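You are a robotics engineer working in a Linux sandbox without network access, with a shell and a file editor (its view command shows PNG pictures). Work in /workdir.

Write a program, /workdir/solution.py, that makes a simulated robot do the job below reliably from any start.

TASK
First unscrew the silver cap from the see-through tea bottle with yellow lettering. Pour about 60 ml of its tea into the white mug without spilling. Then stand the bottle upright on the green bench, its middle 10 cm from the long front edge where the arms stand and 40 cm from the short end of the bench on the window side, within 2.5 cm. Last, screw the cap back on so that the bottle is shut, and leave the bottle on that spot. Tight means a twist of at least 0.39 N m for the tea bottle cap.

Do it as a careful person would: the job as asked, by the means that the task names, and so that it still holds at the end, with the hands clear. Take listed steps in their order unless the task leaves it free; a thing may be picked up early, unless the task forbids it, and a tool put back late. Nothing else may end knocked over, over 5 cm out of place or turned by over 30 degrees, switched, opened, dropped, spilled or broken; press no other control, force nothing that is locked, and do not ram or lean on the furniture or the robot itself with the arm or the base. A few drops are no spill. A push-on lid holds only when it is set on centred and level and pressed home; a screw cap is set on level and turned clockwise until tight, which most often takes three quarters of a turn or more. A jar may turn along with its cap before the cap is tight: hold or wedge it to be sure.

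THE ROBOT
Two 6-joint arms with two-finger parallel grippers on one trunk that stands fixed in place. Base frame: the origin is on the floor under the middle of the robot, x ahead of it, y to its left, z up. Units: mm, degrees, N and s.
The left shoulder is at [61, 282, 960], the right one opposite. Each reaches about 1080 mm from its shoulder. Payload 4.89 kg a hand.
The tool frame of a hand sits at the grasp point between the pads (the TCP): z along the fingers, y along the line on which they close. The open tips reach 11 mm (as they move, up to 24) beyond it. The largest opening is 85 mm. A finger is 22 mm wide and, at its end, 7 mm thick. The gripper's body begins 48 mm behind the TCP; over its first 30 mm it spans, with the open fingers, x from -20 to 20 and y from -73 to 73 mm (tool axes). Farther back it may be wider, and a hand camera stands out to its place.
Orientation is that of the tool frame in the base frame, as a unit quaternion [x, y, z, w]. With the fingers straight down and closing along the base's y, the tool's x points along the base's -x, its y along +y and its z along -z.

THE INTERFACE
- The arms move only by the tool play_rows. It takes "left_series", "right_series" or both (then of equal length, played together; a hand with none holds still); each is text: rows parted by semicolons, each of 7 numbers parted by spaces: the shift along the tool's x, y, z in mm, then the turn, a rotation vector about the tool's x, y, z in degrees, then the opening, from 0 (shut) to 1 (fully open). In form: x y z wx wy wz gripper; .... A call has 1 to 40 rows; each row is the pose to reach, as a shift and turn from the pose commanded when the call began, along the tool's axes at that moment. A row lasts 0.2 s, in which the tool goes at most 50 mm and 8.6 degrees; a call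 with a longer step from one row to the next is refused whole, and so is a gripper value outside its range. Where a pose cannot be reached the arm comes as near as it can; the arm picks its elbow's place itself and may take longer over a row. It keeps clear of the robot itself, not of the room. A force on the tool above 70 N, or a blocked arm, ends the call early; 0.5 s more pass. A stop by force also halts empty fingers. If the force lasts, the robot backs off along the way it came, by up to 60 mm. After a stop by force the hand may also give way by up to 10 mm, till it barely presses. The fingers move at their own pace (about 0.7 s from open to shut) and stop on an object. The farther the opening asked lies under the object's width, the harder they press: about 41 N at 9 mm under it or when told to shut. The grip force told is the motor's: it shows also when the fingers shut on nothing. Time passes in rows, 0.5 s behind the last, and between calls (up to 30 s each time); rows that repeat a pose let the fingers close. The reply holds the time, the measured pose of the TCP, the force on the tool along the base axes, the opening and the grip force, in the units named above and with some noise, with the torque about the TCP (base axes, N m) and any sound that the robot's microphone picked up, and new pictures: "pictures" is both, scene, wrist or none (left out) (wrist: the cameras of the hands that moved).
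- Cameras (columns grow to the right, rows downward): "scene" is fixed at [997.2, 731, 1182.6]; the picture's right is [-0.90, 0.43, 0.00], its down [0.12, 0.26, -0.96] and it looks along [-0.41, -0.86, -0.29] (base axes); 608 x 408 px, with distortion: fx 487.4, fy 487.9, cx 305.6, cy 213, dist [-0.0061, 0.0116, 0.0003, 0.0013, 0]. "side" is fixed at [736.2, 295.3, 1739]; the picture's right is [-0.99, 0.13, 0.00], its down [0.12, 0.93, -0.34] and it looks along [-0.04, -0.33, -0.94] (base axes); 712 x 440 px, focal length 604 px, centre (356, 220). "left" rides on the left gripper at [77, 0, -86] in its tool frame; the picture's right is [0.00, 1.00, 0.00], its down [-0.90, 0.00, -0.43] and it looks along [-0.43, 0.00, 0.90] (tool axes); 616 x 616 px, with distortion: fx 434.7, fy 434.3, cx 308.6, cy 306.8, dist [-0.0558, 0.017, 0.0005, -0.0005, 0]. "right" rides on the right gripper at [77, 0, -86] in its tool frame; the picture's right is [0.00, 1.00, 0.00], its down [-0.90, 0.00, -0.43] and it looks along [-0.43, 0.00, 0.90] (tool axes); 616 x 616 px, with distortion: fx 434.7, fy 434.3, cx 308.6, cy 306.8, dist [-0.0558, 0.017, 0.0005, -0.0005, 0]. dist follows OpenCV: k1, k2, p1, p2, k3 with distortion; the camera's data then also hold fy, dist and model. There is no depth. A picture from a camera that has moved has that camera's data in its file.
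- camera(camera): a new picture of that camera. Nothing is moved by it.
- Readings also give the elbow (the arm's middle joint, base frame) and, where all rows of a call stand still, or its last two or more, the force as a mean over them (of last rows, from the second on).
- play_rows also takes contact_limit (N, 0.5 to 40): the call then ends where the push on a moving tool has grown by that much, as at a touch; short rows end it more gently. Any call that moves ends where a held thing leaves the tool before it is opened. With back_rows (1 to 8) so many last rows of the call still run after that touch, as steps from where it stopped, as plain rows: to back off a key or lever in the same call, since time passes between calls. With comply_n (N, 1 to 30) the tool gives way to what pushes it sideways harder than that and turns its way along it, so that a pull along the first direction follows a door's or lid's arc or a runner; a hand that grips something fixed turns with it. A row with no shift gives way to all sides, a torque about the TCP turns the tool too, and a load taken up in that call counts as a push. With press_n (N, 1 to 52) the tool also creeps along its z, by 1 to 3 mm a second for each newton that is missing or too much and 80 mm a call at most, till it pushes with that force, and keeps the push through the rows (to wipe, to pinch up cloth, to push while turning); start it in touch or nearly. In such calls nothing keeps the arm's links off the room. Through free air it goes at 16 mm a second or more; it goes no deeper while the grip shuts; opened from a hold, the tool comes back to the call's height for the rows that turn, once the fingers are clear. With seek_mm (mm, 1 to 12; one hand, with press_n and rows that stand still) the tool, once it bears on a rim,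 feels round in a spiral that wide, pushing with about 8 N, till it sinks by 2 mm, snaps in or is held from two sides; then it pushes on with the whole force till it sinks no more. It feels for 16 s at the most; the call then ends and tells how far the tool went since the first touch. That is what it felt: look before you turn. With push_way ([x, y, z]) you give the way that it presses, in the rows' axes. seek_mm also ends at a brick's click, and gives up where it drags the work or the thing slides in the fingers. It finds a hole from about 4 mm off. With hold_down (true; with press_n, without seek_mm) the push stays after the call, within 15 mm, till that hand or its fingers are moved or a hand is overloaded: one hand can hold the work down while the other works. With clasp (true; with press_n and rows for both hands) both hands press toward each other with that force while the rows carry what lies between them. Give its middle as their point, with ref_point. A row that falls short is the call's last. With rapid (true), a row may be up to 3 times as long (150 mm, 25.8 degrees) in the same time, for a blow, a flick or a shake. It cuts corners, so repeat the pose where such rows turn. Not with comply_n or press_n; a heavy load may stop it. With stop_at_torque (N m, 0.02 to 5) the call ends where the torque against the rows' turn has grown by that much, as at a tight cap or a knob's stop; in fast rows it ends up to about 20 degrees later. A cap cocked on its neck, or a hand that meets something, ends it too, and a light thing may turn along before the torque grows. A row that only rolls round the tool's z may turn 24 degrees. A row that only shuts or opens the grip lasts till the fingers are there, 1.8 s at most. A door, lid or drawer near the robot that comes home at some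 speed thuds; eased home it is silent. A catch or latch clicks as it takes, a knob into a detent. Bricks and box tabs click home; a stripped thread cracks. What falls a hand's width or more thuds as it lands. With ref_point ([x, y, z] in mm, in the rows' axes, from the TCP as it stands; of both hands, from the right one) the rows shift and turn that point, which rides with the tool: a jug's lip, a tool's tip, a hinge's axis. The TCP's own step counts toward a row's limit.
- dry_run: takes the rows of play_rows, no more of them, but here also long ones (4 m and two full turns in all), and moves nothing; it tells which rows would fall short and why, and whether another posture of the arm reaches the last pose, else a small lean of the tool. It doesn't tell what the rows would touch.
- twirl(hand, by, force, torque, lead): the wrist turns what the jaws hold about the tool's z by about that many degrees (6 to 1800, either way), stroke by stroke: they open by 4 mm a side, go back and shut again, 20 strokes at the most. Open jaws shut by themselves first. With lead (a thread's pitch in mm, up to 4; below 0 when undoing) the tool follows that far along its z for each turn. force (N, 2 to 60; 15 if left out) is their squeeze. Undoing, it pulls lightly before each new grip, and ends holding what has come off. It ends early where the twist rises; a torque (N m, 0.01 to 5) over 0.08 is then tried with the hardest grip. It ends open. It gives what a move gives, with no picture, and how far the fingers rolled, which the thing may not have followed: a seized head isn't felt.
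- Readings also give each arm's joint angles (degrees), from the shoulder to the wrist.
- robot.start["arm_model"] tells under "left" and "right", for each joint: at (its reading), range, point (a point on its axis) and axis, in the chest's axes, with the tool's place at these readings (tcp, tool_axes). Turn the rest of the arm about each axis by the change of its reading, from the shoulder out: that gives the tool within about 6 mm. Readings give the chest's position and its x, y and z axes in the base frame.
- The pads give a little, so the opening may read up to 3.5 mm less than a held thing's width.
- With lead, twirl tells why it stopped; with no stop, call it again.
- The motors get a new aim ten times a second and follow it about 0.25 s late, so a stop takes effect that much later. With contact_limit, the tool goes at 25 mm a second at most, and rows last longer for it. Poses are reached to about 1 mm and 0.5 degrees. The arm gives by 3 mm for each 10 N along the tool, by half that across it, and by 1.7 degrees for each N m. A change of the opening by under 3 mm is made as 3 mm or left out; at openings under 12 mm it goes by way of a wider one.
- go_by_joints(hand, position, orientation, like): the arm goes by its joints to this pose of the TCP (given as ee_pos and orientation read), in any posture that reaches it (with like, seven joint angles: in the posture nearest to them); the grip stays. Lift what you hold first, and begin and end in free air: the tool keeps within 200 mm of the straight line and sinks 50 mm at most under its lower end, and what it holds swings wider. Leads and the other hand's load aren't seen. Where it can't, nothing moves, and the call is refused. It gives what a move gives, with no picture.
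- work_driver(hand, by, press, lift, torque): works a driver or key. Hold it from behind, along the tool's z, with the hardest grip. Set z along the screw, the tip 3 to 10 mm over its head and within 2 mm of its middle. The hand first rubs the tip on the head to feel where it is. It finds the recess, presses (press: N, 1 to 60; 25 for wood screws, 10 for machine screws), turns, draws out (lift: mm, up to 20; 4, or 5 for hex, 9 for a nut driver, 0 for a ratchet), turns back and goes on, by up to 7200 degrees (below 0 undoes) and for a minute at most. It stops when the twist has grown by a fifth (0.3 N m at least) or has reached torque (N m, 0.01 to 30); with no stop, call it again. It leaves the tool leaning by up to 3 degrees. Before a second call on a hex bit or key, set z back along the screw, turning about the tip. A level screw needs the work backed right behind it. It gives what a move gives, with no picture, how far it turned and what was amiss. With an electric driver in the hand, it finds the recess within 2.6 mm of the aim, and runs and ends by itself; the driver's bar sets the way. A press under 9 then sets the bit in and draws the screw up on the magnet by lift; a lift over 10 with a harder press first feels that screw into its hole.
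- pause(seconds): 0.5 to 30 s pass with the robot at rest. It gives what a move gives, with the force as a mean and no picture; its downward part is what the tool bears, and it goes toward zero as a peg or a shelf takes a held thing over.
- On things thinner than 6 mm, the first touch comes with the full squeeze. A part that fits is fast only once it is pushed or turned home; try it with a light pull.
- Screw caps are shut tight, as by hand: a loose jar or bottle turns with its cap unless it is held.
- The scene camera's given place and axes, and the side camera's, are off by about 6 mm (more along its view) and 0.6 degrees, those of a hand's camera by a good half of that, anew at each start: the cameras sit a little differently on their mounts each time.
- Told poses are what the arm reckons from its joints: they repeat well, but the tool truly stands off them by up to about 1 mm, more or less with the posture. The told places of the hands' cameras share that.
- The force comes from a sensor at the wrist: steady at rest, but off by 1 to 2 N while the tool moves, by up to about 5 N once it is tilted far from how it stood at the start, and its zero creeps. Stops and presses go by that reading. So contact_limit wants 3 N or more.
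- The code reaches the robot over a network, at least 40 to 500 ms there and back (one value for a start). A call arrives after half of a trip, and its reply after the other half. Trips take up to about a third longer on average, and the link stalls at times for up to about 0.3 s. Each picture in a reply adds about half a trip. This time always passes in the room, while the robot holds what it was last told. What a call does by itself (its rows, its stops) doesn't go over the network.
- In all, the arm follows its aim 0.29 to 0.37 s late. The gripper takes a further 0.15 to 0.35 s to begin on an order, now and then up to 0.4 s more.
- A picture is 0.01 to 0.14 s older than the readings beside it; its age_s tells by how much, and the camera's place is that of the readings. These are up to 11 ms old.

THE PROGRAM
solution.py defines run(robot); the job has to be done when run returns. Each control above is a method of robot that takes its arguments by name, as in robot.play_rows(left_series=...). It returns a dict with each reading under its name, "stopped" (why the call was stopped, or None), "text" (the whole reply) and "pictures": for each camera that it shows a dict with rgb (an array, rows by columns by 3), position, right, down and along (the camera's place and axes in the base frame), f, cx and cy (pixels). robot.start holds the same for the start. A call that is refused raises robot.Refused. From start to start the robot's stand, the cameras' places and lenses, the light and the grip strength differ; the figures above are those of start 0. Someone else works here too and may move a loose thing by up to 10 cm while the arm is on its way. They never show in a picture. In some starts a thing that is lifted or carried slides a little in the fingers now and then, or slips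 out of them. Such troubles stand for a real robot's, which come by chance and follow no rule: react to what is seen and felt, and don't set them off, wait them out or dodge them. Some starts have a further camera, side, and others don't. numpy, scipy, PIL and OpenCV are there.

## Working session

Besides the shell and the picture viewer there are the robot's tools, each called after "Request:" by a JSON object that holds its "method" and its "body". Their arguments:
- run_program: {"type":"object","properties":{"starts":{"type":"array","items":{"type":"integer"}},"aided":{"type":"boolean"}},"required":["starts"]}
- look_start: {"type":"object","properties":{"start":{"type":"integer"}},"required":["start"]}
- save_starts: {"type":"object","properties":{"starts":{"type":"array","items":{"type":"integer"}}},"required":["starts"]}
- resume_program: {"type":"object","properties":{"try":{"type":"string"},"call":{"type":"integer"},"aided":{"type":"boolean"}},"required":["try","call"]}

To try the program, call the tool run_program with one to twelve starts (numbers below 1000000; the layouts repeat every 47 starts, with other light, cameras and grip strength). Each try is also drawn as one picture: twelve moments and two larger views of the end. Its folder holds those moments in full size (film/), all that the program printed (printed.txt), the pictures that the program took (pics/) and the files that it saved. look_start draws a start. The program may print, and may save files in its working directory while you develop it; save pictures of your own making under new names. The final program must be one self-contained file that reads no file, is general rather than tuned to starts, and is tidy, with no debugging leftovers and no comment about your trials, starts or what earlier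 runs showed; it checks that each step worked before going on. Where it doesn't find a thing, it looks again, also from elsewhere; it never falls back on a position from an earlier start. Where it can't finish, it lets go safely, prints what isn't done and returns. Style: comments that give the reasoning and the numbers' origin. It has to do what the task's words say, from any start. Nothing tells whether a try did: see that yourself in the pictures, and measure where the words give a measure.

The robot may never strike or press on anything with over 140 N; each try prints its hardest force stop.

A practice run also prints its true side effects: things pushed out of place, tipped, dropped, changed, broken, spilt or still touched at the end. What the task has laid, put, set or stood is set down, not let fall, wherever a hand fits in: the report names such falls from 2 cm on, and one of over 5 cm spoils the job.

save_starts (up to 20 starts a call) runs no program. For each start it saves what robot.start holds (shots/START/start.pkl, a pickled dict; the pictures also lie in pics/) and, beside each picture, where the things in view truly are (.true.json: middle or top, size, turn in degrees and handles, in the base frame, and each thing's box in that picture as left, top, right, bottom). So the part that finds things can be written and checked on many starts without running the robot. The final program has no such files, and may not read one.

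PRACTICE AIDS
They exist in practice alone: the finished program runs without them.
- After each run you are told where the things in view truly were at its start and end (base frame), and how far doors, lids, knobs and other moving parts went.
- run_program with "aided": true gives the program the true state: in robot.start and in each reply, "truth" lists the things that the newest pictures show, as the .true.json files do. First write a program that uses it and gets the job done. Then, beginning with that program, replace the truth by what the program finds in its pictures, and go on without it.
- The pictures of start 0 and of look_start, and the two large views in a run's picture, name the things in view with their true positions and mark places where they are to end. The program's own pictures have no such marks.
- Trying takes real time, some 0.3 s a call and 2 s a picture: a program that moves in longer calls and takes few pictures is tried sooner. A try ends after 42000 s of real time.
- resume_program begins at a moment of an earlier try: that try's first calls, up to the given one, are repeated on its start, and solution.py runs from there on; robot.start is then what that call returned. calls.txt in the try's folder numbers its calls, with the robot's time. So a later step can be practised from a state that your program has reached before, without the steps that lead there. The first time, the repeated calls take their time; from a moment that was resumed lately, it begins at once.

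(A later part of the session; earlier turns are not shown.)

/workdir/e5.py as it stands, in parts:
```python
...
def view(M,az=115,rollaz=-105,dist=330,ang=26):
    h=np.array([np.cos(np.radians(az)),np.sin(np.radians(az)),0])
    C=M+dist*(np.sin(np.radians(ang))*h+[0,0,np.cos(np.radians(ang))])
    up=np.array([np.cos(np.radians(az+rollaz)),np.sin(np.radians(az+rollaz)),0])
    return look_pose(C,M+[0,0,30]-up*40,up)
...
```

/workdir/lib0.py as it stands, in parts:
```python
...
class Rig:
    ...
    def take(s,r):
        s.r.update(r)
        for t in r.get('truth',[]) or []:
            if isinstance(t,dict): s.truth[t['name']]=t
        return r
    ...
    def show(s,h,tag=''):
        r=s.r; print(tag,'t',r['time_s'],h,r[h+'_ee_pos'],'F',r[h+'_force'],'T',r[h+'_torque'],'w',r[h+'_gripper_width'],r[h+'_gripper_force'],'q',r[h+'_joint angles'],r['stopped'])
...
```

Request:
{"method": "resume_program", "body": {"try": "007_start0", "call": 110, "aided": true}}

```text
start 0: the program ran to its end; ended at 329 s after 81 calls; force stops 0; side effects: none; picture: runs/008_start0/film.png
truly, at the start (base frame, mm): tea bottle middle [740.0, 30.0, 850.0], turned -90.0 degrees; mug middle [890.0, -118.0, 807.0], turned -90.0 degrees; right bench end top [780.0, 90.0, 760.0], turned -90.0 degrees; tea bottle cap middle [740.0, 30.0, 933.0], turned -90.0 degrees; power bank middle [705.0, 320.0, 771.0], turned -98.0 degrees; microfibre cloth middle [779.0, -178.0, 763.0], its own corners [[720.0, -115.0, 765.0], [719.0, -231.0, 765.0], [834.0, -240.0, 763.0], [836.0, -123.0, 763.0]], 100% lying open; used blue glove middle [817.0, 420.0, 813.0]; earphone middle [743.0, 412.0, 767.0], turned -85.0 degrees
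truly, at the end (base frame, mm): tea bottle middle [776.0, 109.0, 850.0], turned -85.0 degrees; mug middle [890.0, -118.0, 807.0], turned -90.0 degrees; right bench end top [780.0, 90.0, 760.0], turned -90.0 degrees; tea bottle cap middle [820.0, 216.0, 769.0], turned -120.0 degrees; parts scale tare button middle [934.0, 5.0, 779.0], slid to -0.0 (shut 0.0, open 2.0); microfibre cloth middle [779.0, -178.0, 763.0], its own corners [[720.0, -115.0, 765.0], [719.0, -231.0, 765.0], [834.0, -240.0, 763.0], [836.0, -123.0, 763.0]], 100% lying open; power bank middle [705.0, 320.0, 771.0], turned -98.0 degrees; earphone cord middle [811.0, 312.0, 761.0]; parts scale middle [1020.0, 60.0, 769.0], turned -90.0 degrees; earphone jack middle [916.0, 250.0, 763.0], turned -90.0 degrees; parts scoop middle [1010.0, -200.0, 776.0], turned 0.0 degrees; used blue glove middle [817.0, 420.0, 813.0]; teal scrap pail middle [814.0, 424.0, 813.0], turned -90.0 degrees
truly, parts that move: parts scale tare button slides from 0 (shut) to 2 (open) mm: -0 at the start, -0 to -0 on the way, -0 at the end; second right parts cabinet drawer slides from 0 (shut) to 125 (open) mm: 0 at the start, 0 to 0 on the way, 0 at the end; third right parts cabinet drawer slides from 0 (shut) to 125 (open) mm: 0 at the start, 0 to 0 on the way, 0 at the end; top right parts cabinet drawer slides from 0 (shut) to 125 (open) mm: 0 at the start, 0 to 0 on the way, 0 at the end; second third parts cabinet drawer slides from 0 (shut) to 125 (open) mm: 0 at the start, 0 to 0 on the way, 0 at the end; third third parts cabinet drawer slides from 0 (shut) to 125 (open) mm: 0 at the start, 0 to 0 on the way, 0 at the end; top third parts cabinet drawer slides from 0 (shut) to 125 (open) mm: 0 at the start, 0 to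 0 on the way, 0 at the end; bottom right parts cabinet drawer slides from 0 (shut) to 125 (open) mm: 0 at the start, 0 to 0 on the way, 0 at the end
inhand [-16.8    0.02  -1.4 ] 2
 t 217.0 left [804.8, -43.6, 979.0] F [0.9, 2.4, -0.9] T [-0.32, 0.02, -0.21] w 85.0 0.0 q [20.8, 41.7, 0.0, 72.7, 150.1, 81.6, -140.3] None
 t 220.5 right [911.8, -202.0, 925.9] F [-3.2, 2.2, 2.1] T [-0.16, 0.59, -0.32] w 81.5 39.4 q [1.9, 45.9, 0.0, 79.9, 35.8, -76.7, -50.1] None
inhand [-17.06   0.05  -1.26] 50
 t 223.1 right [912.1, -203.3, 910.9] F [-3.9, 2.1, 2.4] T [-0.17, 0.65, -0.34] w 81.5 39.9 q [1.8, 47.2, 0.0, 80.4, 37.9, -76.5, -71.9] None
inhand [-16.64   0.28  -1.34] 72
80 80.16580819116412 227.8
83 82.91794282682699 230.0
84 83.90890656126136 231.5
  weigh 235.3 [-3.63, 1.04, 1.74]
  weigh 239.1 [-3.63, 1.05, 1.75]
85 85.0370189718994 240.7
  weigh 244.4 [-3.43, 1.66, 1.56]
  weigh 248.3 [-3.49, 1.68, 1.55]
86 86.10593105274597 249.6
  weigh 253.4 [-3.72, 1.67, 1.99]
  weigh 257.2 [-3.69, 1.68, 2.02]
87 87.21241398044822 258.9
  weigh 262.7 [-3.92, 1.61, 2.23]
  weigh 266.5 [-3.95, 1.62, 2.28]
88 87.7963987178504 267.8
  weigh 271.7 [-3.37, 1.47, 2.28]
  weigh 275.4 [-3.39, 1.47, 2.31]
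89 88.79970667918089 277.0
  weigh 280.8 [-3.47, 1.92, 1.96]
  weigh 284.6 [-3.43, 1.93, 2.04]
90 90.14818972404143 286.1
  weigh 289.9 [-2.86, 1.86, 1.79]
  weigh 293.7 [-2.86, 1.87, 1.89]
91 90.98813941714207 295.4
  weigh 299.2 [-3.01, 1.8, 2.25]
  weigh 303.0 [-3.03, 1.83, 2.31]
  weigh 310.0 [-3.61, 2.22, 2.78]
inhand [-16.41   0.43  -1.03] 2
 t 322.1 right [750.6, 100.2, 873.3] F [-3.0, 2.2, 4.9] T [-0.24, 0.58, -0.31] w 81.5 39.5 q [33.0, 51.4, 0.0, 78.7, 40.2, -107.9, -0.1] stopped in row 9 (right hand): the force on the tool changed by as much as was asked; the commanded pose now lies on the row's line, as far along as the tool got
inhand [-24.08  -1.1  136.65] 0
```

```bash
cd /workdir; ls runs/008_start0/*.pkl | sed 's/.*\///' | tr '\n' ' '; cat > crop.py <<'EOF'
import sys,pickle,cv2,numpy as np
out=sys.argv[1];n=int(sys.argv[2]);x0,y0,x1,y1=map(int,sys.argv[3].split(','));sc=float(sys.argv[4])
ims=[]
for f in sys.argv[5:]:
    im=pickle.load(open(f,'rb'))['pic']['rgb'][y0:y1,x0:x1,::-1].copy()
    im=cv2.resize(im,None,fx=sc,fy=sc,interpolation=cv2.INTER_AREA if sc<1 else cv2.INTER_CUBIC)
    cv2.putText(im,f.split('/')[-1][2:-4],(5,18),0,0.55,(0,0,255),2); ims.append(im)
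while len(ims)%n: ims.append(ims[0]*0)
cv2.imwrite(out,np.vstack([np.hstack(ims[i:i+n]) for i in range(0,len(ims),n)]))
EOF
R=runs/008_start0; python3 crop.py v/a.png 3 0,0,616,616 0.8 $R/p_02* $R/p_03* $R/p_21*
```

```text
p_01_right_up.pkl p_02_left_m.pkl p_03_left_72.pkl p_04_right_72.pkl p_05_left_80.pkl p_06_left_83.pkl p_07_left_84.pkl p_08_left_84.pkl p_09_left_84.pkl p_10_left_85.pkl p_11_left_85.pkl p_12_left_85.pkl p_13_left_86.pkl p_14_left_86.pkl p_15_left_86.pkl p_16_scene_86.pkl p_17_right_86.pkl p_18_left_87.pkl p_19_left_87.pkl p_20_left_87.pkl p_21_left_88.pkl p_22_left_88.pkl p_23_left_88.pkl p_24_left_89.pkl p_25_left_89.pkl p_26_left_89.pkl p_27_left_90.pkl p_28_left_90.pkl p_29_left_90.pkl p_30_scene_90.pkl p_31_right_90.pkl p_32_left_91.pkl p_33_left_91.pkl p_34_left_91.pkl p_35_left_72.pkl p_36_left_end.pkl p_37_right_end.pkl 
```

View /workdir/v/a.png

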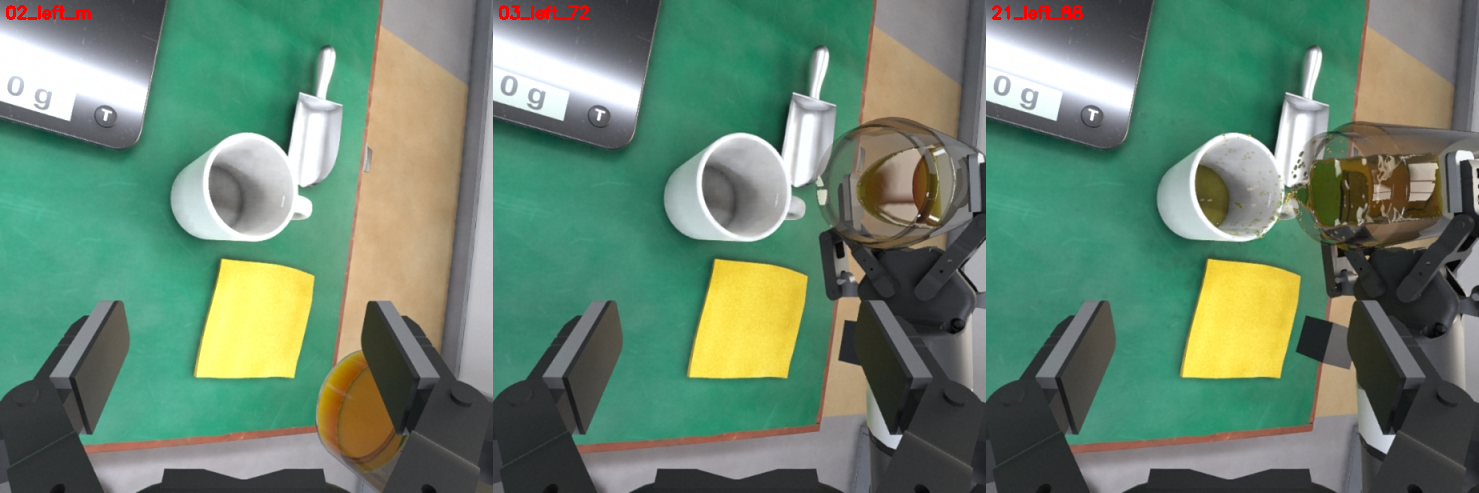

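```bash
cd /workdir; tail -9 runs/008_start0/calls.txt | tr '\n' ';'; cat > vis.py <<'EOF'
import numpy as np,cv2,pickle
from scipy.spatial.transform import Rotation as Ro
def proj(p,P):
    d=np.asarray(P,float)-p['position']
    z=d@p['along'];x=d@p['right']/z;y=d@p['down']/z
    k1,k2,p1,p2,k3=p.get('dist',[0]*5);r2=x*x+y*y;k=1+k1*r2+k2*r2**2+k3*r2**3
    return np.stack([p['cx']+p['f']*(x*k+2*p1*x*y+p2*(r2+2*x*x)),p['cy']+p.get('fy',p['f'])*(y*k+p1*(r2+2*y*y)+2*p2*x*y)],-1)
def circ(c,r,R=np.eye(3),n=60):
    a=np.linspace(0,2*np.pi,n);return np.array(c,float)+r*(np.outer(np.cos(a),R[:,0])+np.outer(np.sin(a),R[:,1]))
def load(f):
    d=pickle.load(open(f,'rb'));return d['pic'],d['r']
def pose(r,h): return np.array(r[h+'_ee_pos']),Ro.from_quat(r[h+'_orientation']).as_matrix()
def big(p,sc): return cv2.resize(p['rgb'][:,:,::-1].copy(),None,fx=sc,fy=sc,interpolation=cv2.INTER_CUBIC)
def dots(im,uv,sc,col=(0,0,255)):
    for u,v in uv: cv2.circle(im,(int(round((u+.5)*sc-.5)),int(round((v+.5)*sc-.5))),1,col,-1)
EOF
python3 - <<'EOF'
from vis import *
ims=[]
for f in ('p_03_left_72','p_23_left_88','p_34_left_91'):
    p,r=load(f'runs/008_start0/{f}.pkl');im=big(p,2.5);P,R=pose(r,'right')
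    dots(im,proj(p,circ([890,-118,855],39)),2.5);dots(im,proj(p,circ([890,-118,760],39)),2.5,(255,0,0))
    dots(im,proj(p,circ(P+R@[73.3,0,-1],36,R[:,[1,2,0]])),2.5)
    ims.append(im[330:830,500:1300])
cv2.imwrite('v/a.png',np.vstack([np.hstack(ims[:2]),np.hstack([ims[2],cv2.resize(load('runs/008_start0/p_30_scene_90.pkl')[0]['rgb'][150:330,60:348,::-1],(800,500),interpolation=cv2.INTER_CUBIC)])]))
EOF
```

```text
183 315.4 s camera;184 315.6 s camera;185 319.6 s play_rows;186 322.1 s play_rows;187 323.8 s play_rows;188 327.4 s play_rows;189 327.5 s camera;190 328.7 s play_rows;191 328.9 s camera;
```

View /workdir/v/a.png

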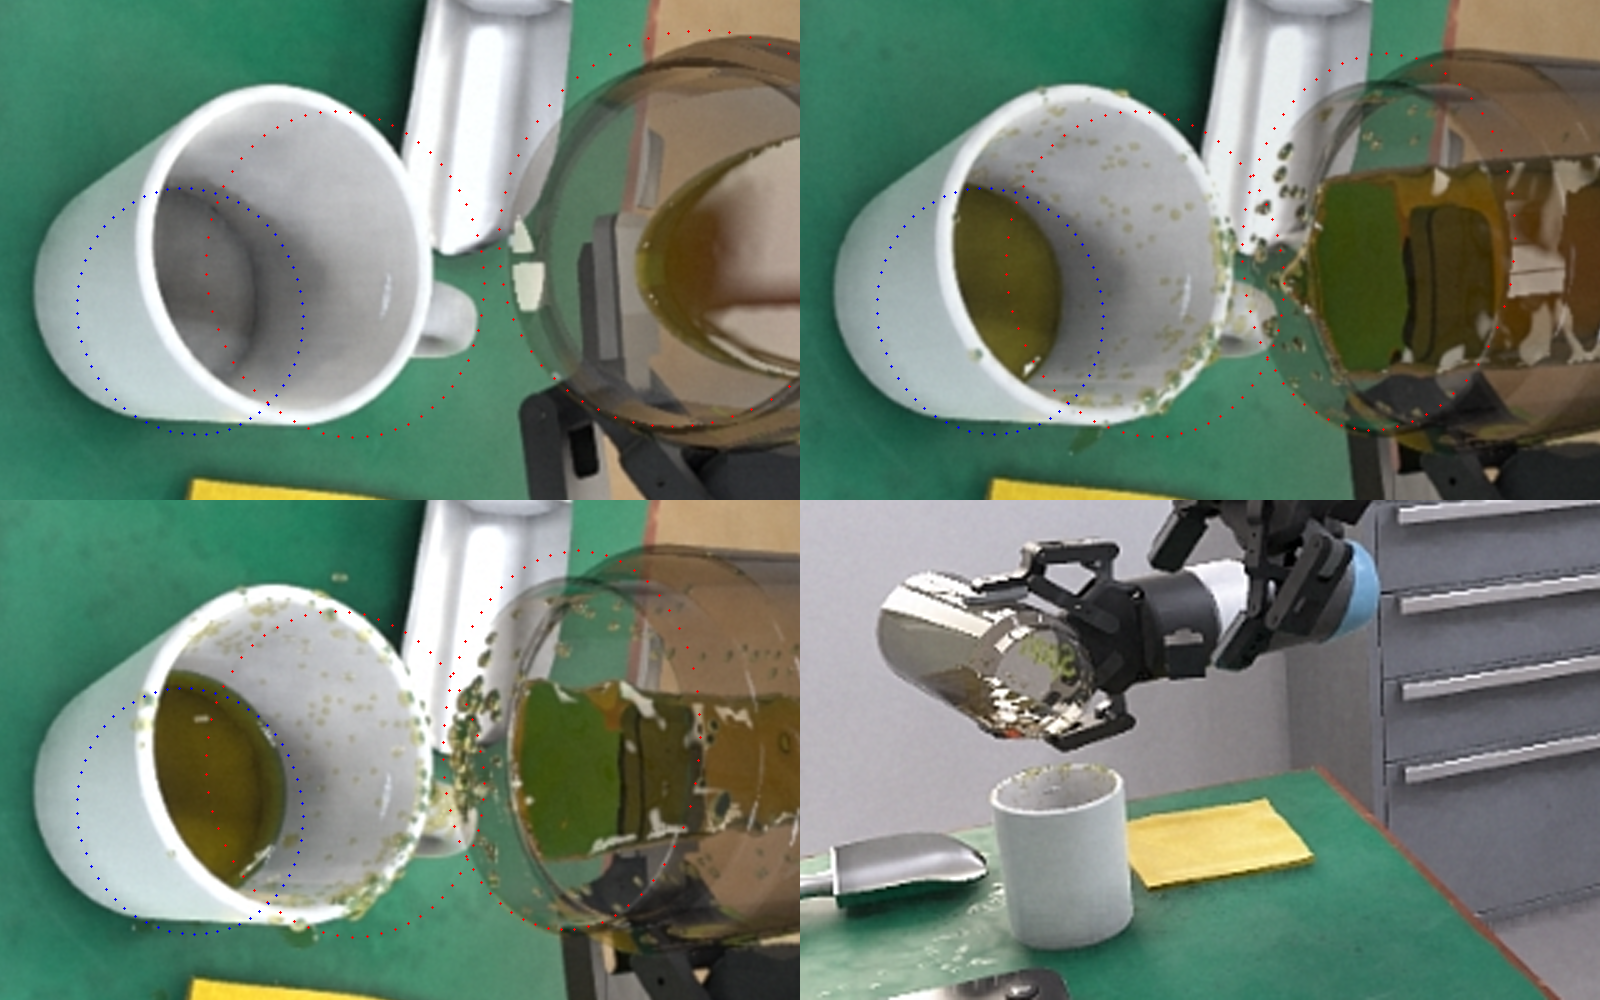

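```bash
cd /workdir; cat > e6.py <<'EOF'
def rel(g,tag):
    g.take(g.robot.camera(camera='right')); p,R=g.pose('right'); t=g.truth['tea bottle']
    print(tag,g.r['time_s'],p,R.T@(np.array(t['centre'])-p),t['centre'],t['tilt'],t['yaw'],g.r['right_gripper_width'],g.r['right_gripper_force'],g.r['right_force'],g.r['right_torque'])
def run(robot):
    g=Rig(robot); g.grip={'left':1,'right':0}
    rel(g,'start')
    g.rel('right',grip=1,hold=3); rel(g,'open')
    g.take(robot.pause(seconds=2)); rel(g,'wait')
    for i in range(4):
        g.rel('right',d=(0,0,-8),step=8); rel(g,'back')
EOF
cat lib0.py e6.py > solution.py
```

```text
(no output)
```

Request:
{"method": "resume_program", "body": {"try": "008_start0", "call": 186, "aided": true}}

```text
start 0: the program ran to its end; ended at 332 s after 13 calls; force stops 0; side effects: none; picture: runs/009_start0/film.png
truly, at the start (base frame, mm): tea bottle middle [740.0, 30.0, 850.0], turned -90.0 degrees; mug middle [890.0, -118.0, 807.0], turned -90.0 degrees; right bench end top [780.0, 90.0, 760.0], turned -90.0 degrees; tea bottle cap middle [740.0, 30.0, 933.0], turned -90.0 degrees; power bank middle [705.0, 320.0, 771.0], turned -98.0 degrees; microfibre cloth middle [779.0, -178.0, 763.0], its own corners [[720.0, -115.0, 765.0], [719.0, -231.0, 765.0], [834.0, -240.0, 763.0], [836.0, -123.0, 763.0]], 100% lying open; used blue glove middle [817.0, 420.0, 813.0]; earphone middle [743.0, 412.0, 767.0], turned -85.0 degrees
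truly, at the end (base frame, mm): tea bottle middle [773.0, 110.0, 850.0], turned -84.0 degrees; mug middle [890.0, -118.0, 807.0], turned -90.0 degrees; right bench end top [780.0, 90.0, 760.0], turned -90.0 degrees; tea bottle cap middle [820.0, 216.0, 769.0], turned -120.0 degrees; parts scale tare button middle [934.0, 5.0, 779.0], slid to -0.0 (shut 0.0, open 2.0); power bank middle [705.0, 320.0, 771.0], turned -98.0 degrees; microfibre cloth middle [779.0, -178.0, 763.0], its own corners [[720.0, -115.0, 765.0], [719.0, -231.0, 765.0], [834.0, -240.0, 763.0], [836.0, -123.0, 763.0]], 100% lying open; earphone cord middle [811.0, 312.0, 761.0]; earphone jack middle [916.0, 250.0, 763.0], turned -90.0 degrees; parts scale middle [1020.0, 60.0, 769.0], turned -90.0 degrees; parts scoop middle [1010.0, -200.0, 776.0], turned 0.0 degrees; earphone middle [743.0, 412.0, 767.0], turned -85.0 degrees; used blue glove middle [817.0, 420.0, 813.0]; teal scrap pail middle [814.0, 424.0, 813.0], turned -90.0 degrees
truly, parts that move: parts scale tare button slides from 0 (shut) to 2 (open) mm: -0 at the start, -0 to -0 on the way, -0 at the end; second right parts cabinet drawer slides from 0 (shut) to 125 (open) mm: 0 at the start, 0 to 0 on the way, 0 at the end; third right parts cabinet drawer slides from 0 (shut) to 125 (open) mm: 0 at the start, 0 to 0 on the way, 0 at the end; top right parts cabinet drawer slides from 0 (shut) to 125 (open) mm: 0 at the start, 0 to 0 on the way, 0 at the end; second third parts cabinet drawer slides from 0 (shut) to 125 (open) mm: 0 at the start, 0 to 0 on the way, 0 at the end; third third parts cabinet drawer slides from 0 (shut) to 125 (open) mm: 0 at the start, 0 to 0 on the way, 0 at the end; top third parts cabinet drawer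 slides from 0 (shut) to 125 (open) mm: 0 at the start, 0 to 0 on the way, 0 at the end; bottom right parts cabinet drawer slides from 0 (shut) to 125 (open) mm: 0 at the start, 0 to 0 on the way, 0 at the end
start 322.1 [750.4 100.7 874.1] [-18.1    0.15   1.62] [752.0, 101.0, 856.0] 14 -86.0 81.5 39.6 [-3.7, 1.9, 5.1] [-0.26, 0.62, -0.29]
open 324.0 [750.4 100.7 874.1] [-24.11  -3.02  24.24] [773.0, 110.0, 850.0] 0 -84.0 85.0 0.1 [-4.0, 1.8, 5.1] [-0.25, 0.63, -0.3]
wait 326.8 [750.4 100.7 874.1] [-24.11  -3.09  24.23] [773.0, 110.0, 850.0] 0 -84.0 85.0 0.1 [-3.7, 2.0, 5.1] [-0.25, 0.63, -0.31]
back 328.0 [742.6  98.5 873.8] [-23.82  -3.11  32.34] [773.0, 110.0, 850.0] 0 -84.0 85.0 0.0 [-3.1, 1.6, 4.9] [-0.24, 0.62, -0.23]
back 329.1 [734.9  96.1 874.1] [-24.11  -3.51  40.4 ] [773.0, 110.0, 850.0] 0 -84.0 85.0 0.0 [-3.0, 2.2, 3.8] [-0.22, 0.48, -0.32]
back 330.3 [727.   94.1 874. ] [-24.01  -3.25  48.55] [773.0, 110.0, 850.0] 0 -84.0 85.0 0.1 [-3.2, 2.2, 4.3] [-0.22, 0.53, -0.32]
back 331.4 [719.3  92.2 873.6] [-23.61  -3.07  56.48] [773.0, 110.0, 850.0] 0 -84.0 85.0 0.0 [-2.8, 1.8, 4.7] [-0.26, 0.58, -0.28]
```

```bash
cd /workdir; python3 - <<'EOF'
from vis import *
ims=[]
for s,h in ((0,'right'),(3,'left')):
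    st=pickle.load(open(f'shots/{s}/start.pkl','rb'));p=st['pictures'][h];P,R=pose(st,h)
    im=big(p,3)
    for sg in(-1,1):
        pts=[[x,sg*42.5,11] for x in np.linspace(-11,11,12)]+[[x,sg*42.5,z] for x in(-11,11) for z in np.linspace(-26,11,19)]
        dots(im,proj(p,P+np.array(pts)@R.T),3)
    ims+= [im[1080:1720,100:540],im[1080:1720,1300:1740]]
cv2.imwrite('v/a.png',np.hstack(ims))
EOF
```

```text
(no output)
```

View /workdir/v/a.png

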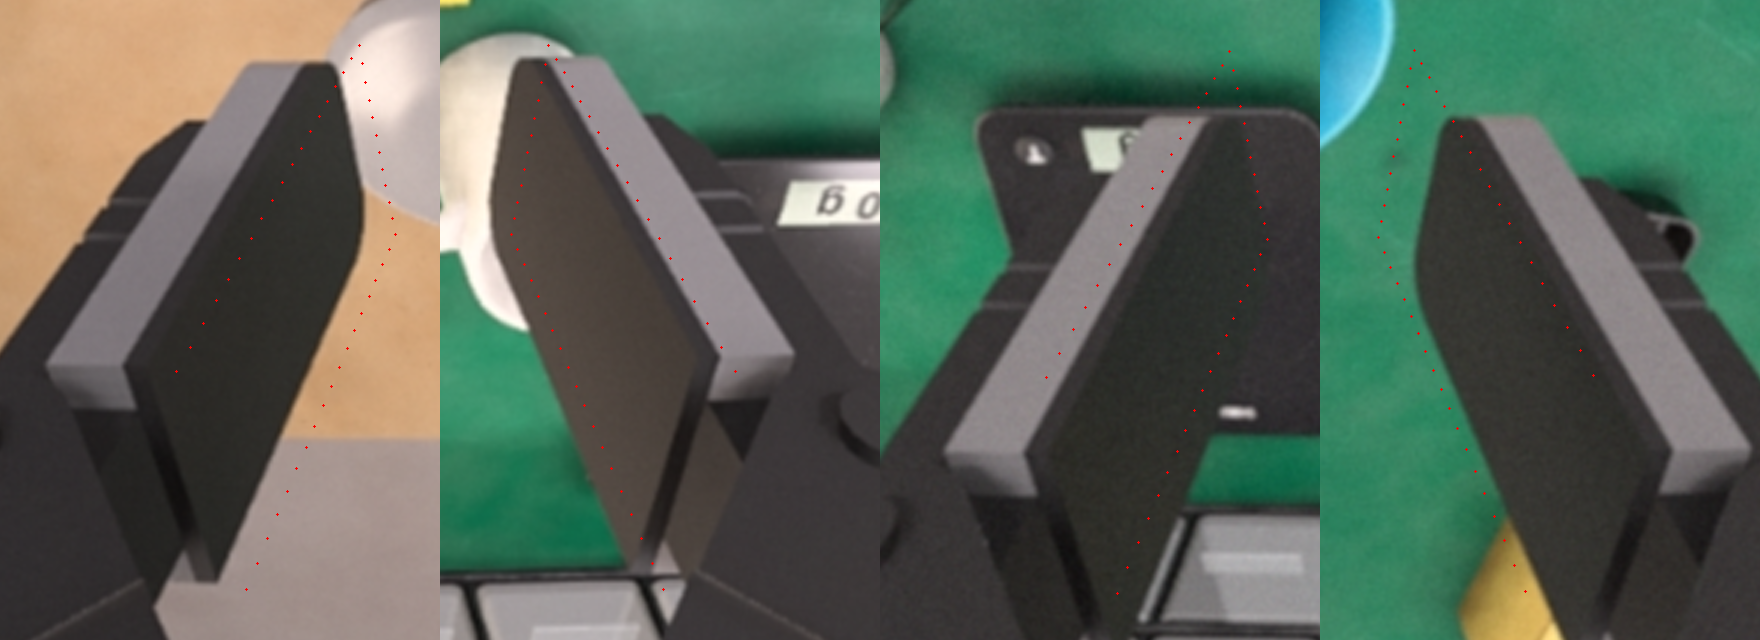

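```bash
mkdir -p /workdir/src; cd /workdir; cat > src/10_camera.py <<'EOF'
# ---------------------------------------------------------------- cameras and outline fitting

def unit(v):
    return v / np.linalg.norm(v, axis=-1, keepdims=True)


def turn(rotvec_deg):
    return Rotation.from_rotvec(rotvec_deg, degrees=True).as_matrix()


class View:
    """One picture with its camera. `axes` holds right, down and along as columns."""

    def __init__(self, picture):
        self.rgb = np.asarray(picture["rgb"])
        self.place = np.array(picture["position"], float)
        self.axes = np.column_stack([picture[k] for k in ("right", "down", "along")])
        self.f = np.array([picture["f"], picture.get("fy", picture["f"])], float)
        self.centre = np.array([picture["cx"], picture["cy"]], float)
        self.dist = np.array(picture.get("dist", np.zeros(5)), float)
        self.free = np.ones(self.rgb.shape[:2], np.float32)      # 0 where the own hand is in the way
        self.smooth = cv2.GaussianBlur(self.rgb.astype(np.float32), (0, 0), 0.8)
        # On a log scale an edge has the same strength in dim and in bright light.
        self.log = np.log(self.smooth + 20.0)
        self.grey = self.log.mean(axis=2)

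    def project(self, points):
        local = (points - self.place) @ self.axes
        depth = np.maximum(local[..., 2], 1.0)
        x, y = np.clip(local[..., 0] / depth, -2, 2), np.clip(local[..., 1] / depth, -2, 2)
        k1, k2, p1, p2, k3 = self.dist
        r2 = x * x + y * y
        k = 1 + r2 * (k1 + r2 * (k2 + r2 * k3))
        bent = np.stack([x * k + 2 * p1 * x * y + p2 * (r2 + 2 * x * x),
                         y * k + p1 * (r2 + 2 * y * y) + 2 * p2 * x * y], axis=-1)
        return bent * self.f + self.centre

    def sees(self, points):
        return sample(self.free, self.project(points), cv2.BORDER_CONSTANT) > 0.99


def sample(image, pixels, border=cv2.BORDER_REPLICATE):
    """The image's values at any array of (column, row) positions."""
    flat = pixels.reshape(-1, 2).astype(np.float32)
    count = len(flat)
    flat = np.vstack([flat, np.zeros((-count % 1024, 2), np.float32)])    # remap wants a grid
    values = cv2.remap(image, flat.reshape(-1, 1024, 2), None, cv2.INTER_LINEAR, borderMode=border)
    return values.reshape((-1,) + image.shape[2:])[:count].reshape(pixels.shape[:-1] + image.shape[2:])


class Outline:
    """Fits a model's edges to a picture.

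    model(params) takes rows of parameters and gives, for each row, the edge points, their
    tangents and a direction out of the thing (all in 3D), and which points count. `sign` tells
    for each point whether the feature is higher (1) or lower (-1) inside, or may be either (0).
    """

    def __init__(self, view, model, sign, feature=None, strong=0.04):
        self.view, self.model, self.sign, self.strong = view, model, np.asarray(sign), strong
        feature = view.log if feature is None else feature
        self.feature = feature.reshape(feature.shape[:2] + (-1,))

    def pixels(self, params):
        points, tangents, outward, counts = self.model(np.atleast_2d(params))
        at = self.view.project(points)
        along = self.view.project(points + 0.5 * tangents) - at
        normal = unit(np.stack([along[..., 1], -along[..., 0]], axis=-1) + 1e-9)
        side = np.sum((self.view.project(points + 0.5 * outward) - at) * normal, axis=-1)
        seen = counts & (sample(self.view.free, at, cv2.BORDER_CONSTANT) > 0.99)
        return at, normal * np.where(side < 0, -1, 1)[..., None], seen

    def slope(self, at, normal, reach, sign):
        """How steeply the feature changes across the edge, per pixel."""
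        step = (sample(self.feature, at - reach * normal) - sample(self.feature, at + reach * normal))
        step = step / (2 * min(reach, 1.5))          # an edge is about 3 px wide
        return np.where(sign == 0, np.sqrt((step ** 2).mean(axis=-1)), sign * step.mean(axis=-1))

    def score(self, params, reach=1.0):
        """For each row, the share of the visible outline that lies on an edge."""
        at, normal, seen = self.pixels(params)
        hit = np.clip(self.slope(at, normal, reach, self.sign) / self.strong, 0, 1)
        return (hit * seen).sum(axis=-1) / np.maximum(seen.sum(axis=-1), 0.25 * seen.shape[-1])

    def refine(self, params, prior, spread, reaches=(5, 3, 2, 2)):
        """Gauss-Newton steps onto the nearest good edges; `spread` is the prior's uncertainty."""
        params, spread = np.array(params, float), np.asarray(spread, float)
        for reach in reaches:
            nudged = np.vstack([params, params + 0.01 * np.eye(len(params))])
            at, normal, seen = self.pixels(nudged)
            jacobian = np.sum((at[1:] - at[0]) * normal[0], axis=-1).T / 0.01
            offsets = np.arange(-reach, reach + 0.01, 0.25)
            line = at[0][:, None] + offsets[:, None] * normal[0][:, None]
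            slope = self.slope(line, normal[0][:, None], 0.75, self.sign[:, None])
            peak = np.zeros(slope.shape, bool)
            peak[:, 1:-1] = (slope[:, 1:-1] >= slope[:, :-2]) & (slope[:, 1:-1] >= slope[:, 2:])
            merit = peak * np.sqrt(np.maximum(slope, 0)) * np.exp(-0.5 * (offsets / reach) ** 2)
            best = merit.argmax(axis=1)
            miss = offsets[best]
            rows = np.arange(len(best))
            trust = seen[0] * (merit[rows, best] > 0) * np.clip(slope[rows, best] / self.strong, 0, 1)
            change = np.zeros(len(params))
            for _ in range(6):                       # reweighting drops points on foreign edges
                weight = trust / (1 + ((miss - jacobian @ change) / (0.3 * reach)) ** 2)
                change = np.linalg.solve((jacobian.T * weight) @ jacobian + np.diag(spread ** -2.0),
                                         (jacobian.T * weight) @ miss + (prior - params) / spread ** 2)
            params += change
        return params

    def search(self, prior, spread, candidates, reach=2.5, keep=6):
        """Refines the best few of the candidates; gives the winner and its score."""
        prior, candidates = np.asarray(prior, float), np.asarray(candidates, float)
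        scores = np.concatenate([self.score(candidates[i:i + 400], reach)
                                 for i in range(0, len(candidates), 400)])
        reaches = (2 * reach, reach, 2, 2)
        fits = np.array([self.refine(c, prior, spread, reaches)
                         for c in candidates[np.argsort(-scores)[:keep]]])
        scores = self.score(fits)
        return fits[scores.argmax()], float(scores.max())


def grid(centre, *ranges):
    """All combinations of offsets from `centre`; a range is (half width, step) or None."""
    axes = [[0.0] if r is None else np.arange(-r[0], r[0] + 1e-6, r[1]) for r in ranges]
    return np.asarray(centre, float) + np.array(list(itertools.product(*axes)))
EOF
cat > src/00_head.py <<'EOF'
import itertools

import cv2
import numpy as np
from scipy.optimize import least_squares
from scipy.spatial.transform import Rotation
EOF
cat > dev.py <<'EOF'
import glob,pickle,json,sys
for _f in sorted(glob.glob('/workdir/src/[0-3]*.py')): exec(compile(open(_f).read(),_f,'exec'))
np.set_printoptions(precision=2,suppress=True,linewidth=200)
def start(s): return pickle.load(open(f'/workdir/shots/{s}/start.pkl','rb'))
def truth0(s):
    th={}
    for f in glob.glob(f'/workdir/shots/{s}/pics/*.true.json'):
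        for t in json.load(open(f))['things']: th.setdefault(t['name'],t)
    return th
def load(f):
    d=pickle.load(open(f,'rb'));return d['pic'],d['r']
def pose(r,h): return np.array(r[h+'_ee_pos']),Rotation.from_quat(r[h+'_orientation']).as_matrix()
def big(v,sc): return cv2.resize(v.rgb[:,:,::-1].copy(),None,fx=sc,fy=sc,interpolation=cv2.INTER_CUBIC)
def dots(im,uv,sc,col=(0,0,255)):
    for u,v in uv.reshape(-1,2): cv2.circle(im,(int(round((u+.5)*sc-.5)),int(round((v+.5)*sc-.5))),1,col,-1)
def tile(ims,n):
    ims=list(ims)
    while len(ims)%n: ims.append(ims[0]*0)
    return np.vstack([np.hstack(ims[i:i+n]) for i in range(0,len(ims),n)])
EOF
cat > fcal.py <<'EOF'
from dev import *
# dims: y0,z1,y1,y2,z2,z3,x4
def edges(D):
    y0,z1,y1,y2,z2,z3,x4=D
    E=[((-11,y0,-20),(-11,y0,4),(-1,0,0),-1,14),((-6,y0,z1),(6,y0,z1),(0,0,1),-1,8),
       ((11,y1,-24),(11,y1,5),(0,-1,0),1,14),((11,y2,-24),(11,y2,-10),(0,1,0),1,8),
       ((11,y1+.8,z2),(11,y2-.8,z2),(0,0,1),0,4),((x4,y1+.8,z3),(x4,y2-.8,z3),(-1,0,0),1,4)]
    P=[];T=[];O=[];S=[]
    for a,b,o,s,n in E:
        for m in((1,1,1),(1,-1,1)):
            a_,b_,o_=np.multiply(a,m),np.multiply(b,m),np.multiply(o,m)
            P+=list(np.linspace(a_,b_,n));T+=[unit(b_-a_)]*n;O+=[o_]*n;S+=[s]*n
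    return np.array(P),np.array(T),np.array(O,float),np.array(S)
def mk(v,P0,R0,D=None):
    c=(v.place-P0)@R0
    def model(X):
        out=[]
        if D is None: Es=[edges(x[6:]) for x in X]
        else: Es=[edges(D)]*len(X)
        P=np.array([e[0] for e in Es]);T=np.array([e[1] for e in Es]);O=np.array([e[2] for e in Es])
        Q=turn(X[:,3:6])
        P=(P-c-X[:,None,:3])@Q+c
        return P0+P@R0.T,T@R0.T,O@R0.T,np.ones(P.shape[:2],bool)
    return model
D=np.array([42.5,9,44,49,8,-28,7.5])
views=[]
for s in range(60):
    st=start(s)
    for h in('left','right'): views.append((s,h,View(st['pictures'][h]),*pose(st,h)))
S=edges(D)[3]; sp=[2,2,2,.3,.3,.3]
X=[]
for it in range(3):
    Ds=[];Xn=[];sc=[]
    for i,(s,h,v,P0,R0) in enumerate(views):
        o=Outline(v,mk(v,P0,R0,D),S)
        x,q=o.search(np.zeros(6),sp,grid(np.zeros(6),(6,1.5),(6,1),(6,2),None,None,None) if it!=1 else [X[i]],reach=4,keep=3)
        o2=Outline(v,mk(v,P0,R0),S)
        y=o2.refine(np.r_[x,D],np.r_[np.zeros(6),D],sp+[1.5]*7,(6,4,3,2))
        Ds.append(y[6:]);Xn.append(x);sc.append(q)
    X=np.array(Xn);print(it,'D',np.median(Ds,0),np.std(Ds,0),'X',X.mean(0),X.std(0),np.percentile(sc,[0,5,50]))
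    D=np.median(Ds,0)
ims=[]
for i in np.argsort(sc)[[0,60]]:
    s,h,v,P0,R0=views[i];im=big(v,3);dots(im,Outline(v,mk(v,P0,R0,D),S).pixels(X[i])[0],3);ims+= [im[1080:1720,100:540],im[1080:1720,1300:1740]]
cv2.imwrite('v/a.png',np.hstack(ims))
EOF
time python3 fcal.py
```

```text
0 D [ 42.6   10.09  43.87  49.07   6.96 -27.86   7.62] [0.6  0.59 0.82 0.91 0.39 0.46 0.39] X [ 0.07 -0.09 -0.86 -0.04 -0.09 -0.03] [2.76 2.08 3.71 0.16 0.1  0.17] [0.64 0.79 0.88]
1 D [ 42.54  10.16  43.79  49.     6.9  -27.82   7.66] [0.6  0.56 0.82 0.91 0.29 0.48 0.41] X [-0.14 -0.08 -0.55 -0.05  0.05 -0.01] [2.78 2.08 3.79 0.18 0.14 0.19] [0.66 0.84 0.92]
2 D [ 42.52  10.19  43.75  48.96   6.89 -27.8    7.67] [0.6  0.56 0.82 0.91 0.29 0.48 0.41] X [-0.23 -0.08 -0.36 -0.05  0.03 -0.01] [2.78 2.08 3.77 0.19 0.14 0.19] [0.65 0.84 0.92]
real	0m19.773s
user	0m18.060s
sys	0m1.628s
```

View /workdir/v/a.png

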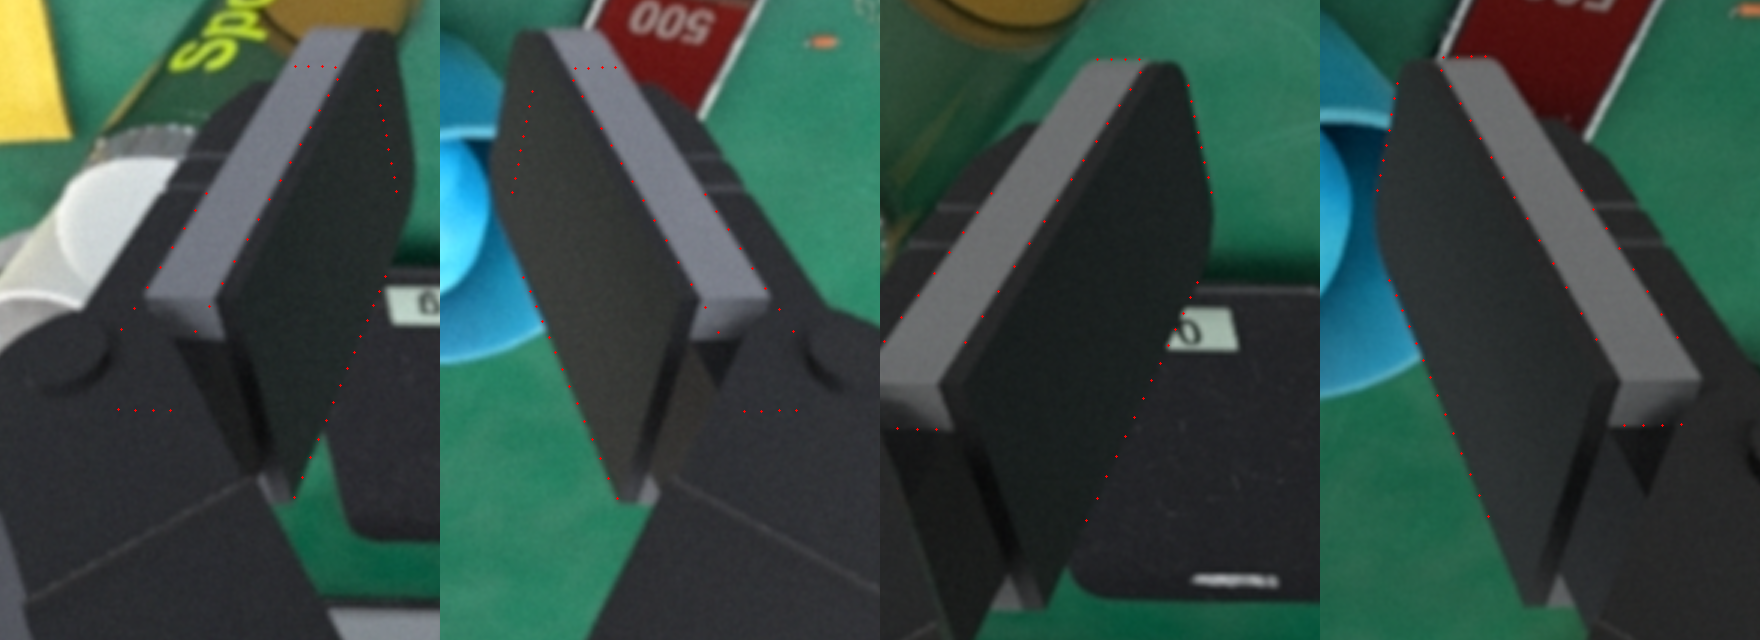

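```bash
cd /workdir; cat > src/20_models.py <<'EOF'
# ---------------------------------------------------------------- what the things look like

def finger_edges():
    """The sharp edges of the two open finger pads in the tool frame, as measured in pictures."""
    edges = [((-11, 42.5, -20), (-11, 42.5, 4), (-1, 0, 0), -1, 14),     # dark pad, far edge
             ((-6, 42.5, 10.2), (6, 42.5, 10.2), (0, 0, 1), -1, 8),      # dark pad, tip
             ((11, 43.75, -24), (11, 43.75, 5), (0, -1, 0), 1, 12),      # light strip, inner edge
             ((11, 49, -24), (11, 49, -10), (0, 1, 0), 1, 6),            # light strip, outer edge
             ((11, 44.5, 6.9), (11, 48.2, 6.9), (0, 0, 1), 0, 5),        # light strip, tip
             ((7.7, 44.5, -27.8), (7.7, 48.2, -27.8), (-1, 0, 0), 1, 6)]  # light strip, heel
    rows = []
    for start, end, outward, sign, count in edges:
        for mirror in np.array([[1, 1, 1], [1, -1, 1]]):
            rows += [[*(p * mirror), *(unit(np.subtract(end, start)) * mirror), *(outward * mirror), sign]
                     for p in np.linspace(start, end, count)]
    rows = np.array(rows)
    return rows[:, :3], rows[:, 3:6], rows[:, 6:9], rows[:, 9]


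def mount_error(view, tcp, tool):
    """How far the told place of a hand camera is off, from where its own open fingers show.

    The told place is off by some 3 mm, but the jaws pass the bottle with only 1 mm a side.
    Gives a shift and a turn in the tool's axes, and the score of the fit.
    """
    points, tangents, outward, sign = finger_edges()
    camera = (view.place - tcp) @ tool

    def model(params):
        moved = (points - camera - params[:, None, :3]) @ turn(params[:, 3:]) + camera
        return tcp + moved @ tool.T, tangents @ tool.T, outward @ tool.T, True

    candidates = grid(np.zeros(6), (10, 1), (7, 1), (14, 2), None, None, None)
    return Outline(view, model, sign).search(np.zeros(6), [3, 2.5, 4.5, 0.35, 0.35, 0.35], candidates,
                                             reach=4, keep=12)


def own_hand_mask(view, tcp, tool, opening):
    """1 where the picture is free of the camera's own fingers and palm."""
    free = np.ones(view.rgb.shape[:2], np.uint8)
    half, tip = opening / 2, 12 + 0.4 * (MAX_OPENING - opening)
    pad = [(x, half + y, z) for x in (-12, 12) for y, z in ((-0.7, tip), (8, tip), (-0.7, -30), (22, -8), (35, -45))]
    link = [(x, y, z) for x in (-20, 20) for y, z in ((half + 5, -27), (half + 18, -30), (22, -55), (75, -55))]
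    palm = [(x, y, z) for x in (-20, 20) for y in (-30, 30) for z in (-50, -60)]
    for part in (pad, link, palm):
        for mirror in ((1, 1, 1), (1, -1, 1)):
            pixels = view.project(tcp + (np.array(part) * mirror) @ tool.T)
            cv2.fillConvexPoly(free, cv2.convexHull(pixels.round().astype(np.int32)), 0)
    return free.astype(np.float32)


class Lathe:
    """The outline of a turned shape, from any side.

    `walls` are (radius, height) pairs joined by a surface whose two outlines show; `rings` are
    circular edges, with the span of their angle counted from the side that faces the camera.
    """

    def __init__(self, walls=(), rings=()):
        rows = []
        for (r0, h0), (r1, h1), count, sign in walls:
            lean = (r0 - r1) / (h1 - h0)
            rows += [(r, h, lean, side, sign) for side in (-1, 1)
                     for r, h in np.linspace((r0, h0), (r1, h1), count)]
        self.wall_count = len(rows)
        for r, h, (first, last), count, sign in rings:
            rows += [(r, h, 0, angle, sign) for angle in np.radians(np.linspace(first, last, count))]
        self.radius, self.height, self.lean, self.angle, self.sign = np.array(rows, float).T

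    def edges(self, view, foot, axis):
        """Edge points for rows of foot points and axes, as Outline wants them."""
        foot, axis = np.broadcast_arrays(foot[:, None], np.atleast_2d(axis)[:, None])
        sight = view.place - foot
        above = np.sum(sight * axis, axis=-1)
        level = sight - above[..., None] * axis
        front = unit(level)
        # A wall's outline lies where the line of sight grazes it.
        graze = (self.radius - self.lean * (above - self.height)) / np.linalg.norm(level, axis=-1)
        wall = np.arange(len(self.radius)) < self.wall_count
        angle = np.where(wall, self.angle * np.arccos(np.clip(graze, -1, 1)), self.angle)[..., None]
        radial = np.cos(angle) * front + np.sin(angle) * np.cross(axis, front)
        points = foot + self.height[:, None] * axis + self.radius[:, None] * radial
        outward = radial + self.lean[:, None] * axis
        tangents = np.where(wall[:, None], unit(np.cross(outward, view.place - points)), np.cross(axis, radial))
        return points, tangents, outward, ~wall | (np.abs(graze) < 0.97)
EOF
cat >> src/00_head.py <<'EOF'

UP = np.array([0.0, 0.0, 1.0])
MAX_OPENING = 85.0
EOF
cat >> dev.py <<'EOF'
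def hview(p,r,h,err):
    v=View(p);P,R=pose(r,h)
    v.place=v.place+R@err[:3]; v.axes=R@turn(err[3:])@R.T@v.axes
    v.free=own_hand_mask(v,P,R,r[h+'_gripper_width']); return v
def errs(s):
    st=start(s); return {h:mount_error(View(st['pictures'][h]),*pose(st,h))[0] for h in('left','right')}
EOF
cat > t1.py <<'EOF'
from dev import *
import time
t=time.time();E=errs(0);print(E,time.time()-t)
L=Lathe([((42,5),(42,150),30,-1),((42,153),(36,160),5,-1),((36,162),(36,180),5,-1),((39,164),(39,182),5,0)],[(42,0,(-80,80),15,0),(39,182,(0,350),36,0),(39,164,(-80,80),15,0),(40,20,(0,350),36,0)])
ims=[]
for f,foot in (('004_start0/p_03_right_110',[740,30,760]),('004_start0/p_04_right_50',[740,30,760]),('008_start0/p_37_right_end',[776,109,760])):
    p,r=load(f'runs/{f}.pkl');v=hview(p,r,'right',E['right']);im=big(v,2)
    im[cv2.resize(v.free,None,fx=2,fy=2)<.5]//=2
    pts,_,_,c=L.edges(v,np.array([foot],float),UP);dots(im,v.project(pts[c]),2);ims.append(im[:,280:960])
cv2.imwrite('v/a.png',np.hstack(ims))
EOF
python3 t1.py
```

```text
{'left': array([ 1.16,  1.85, -3.74,  0.01,  0.07,  0.06]), 'right': array([-0.85,  1.78, -1.7 , -0.48,  0.23,  0.09])} 0.32572412490844727
```

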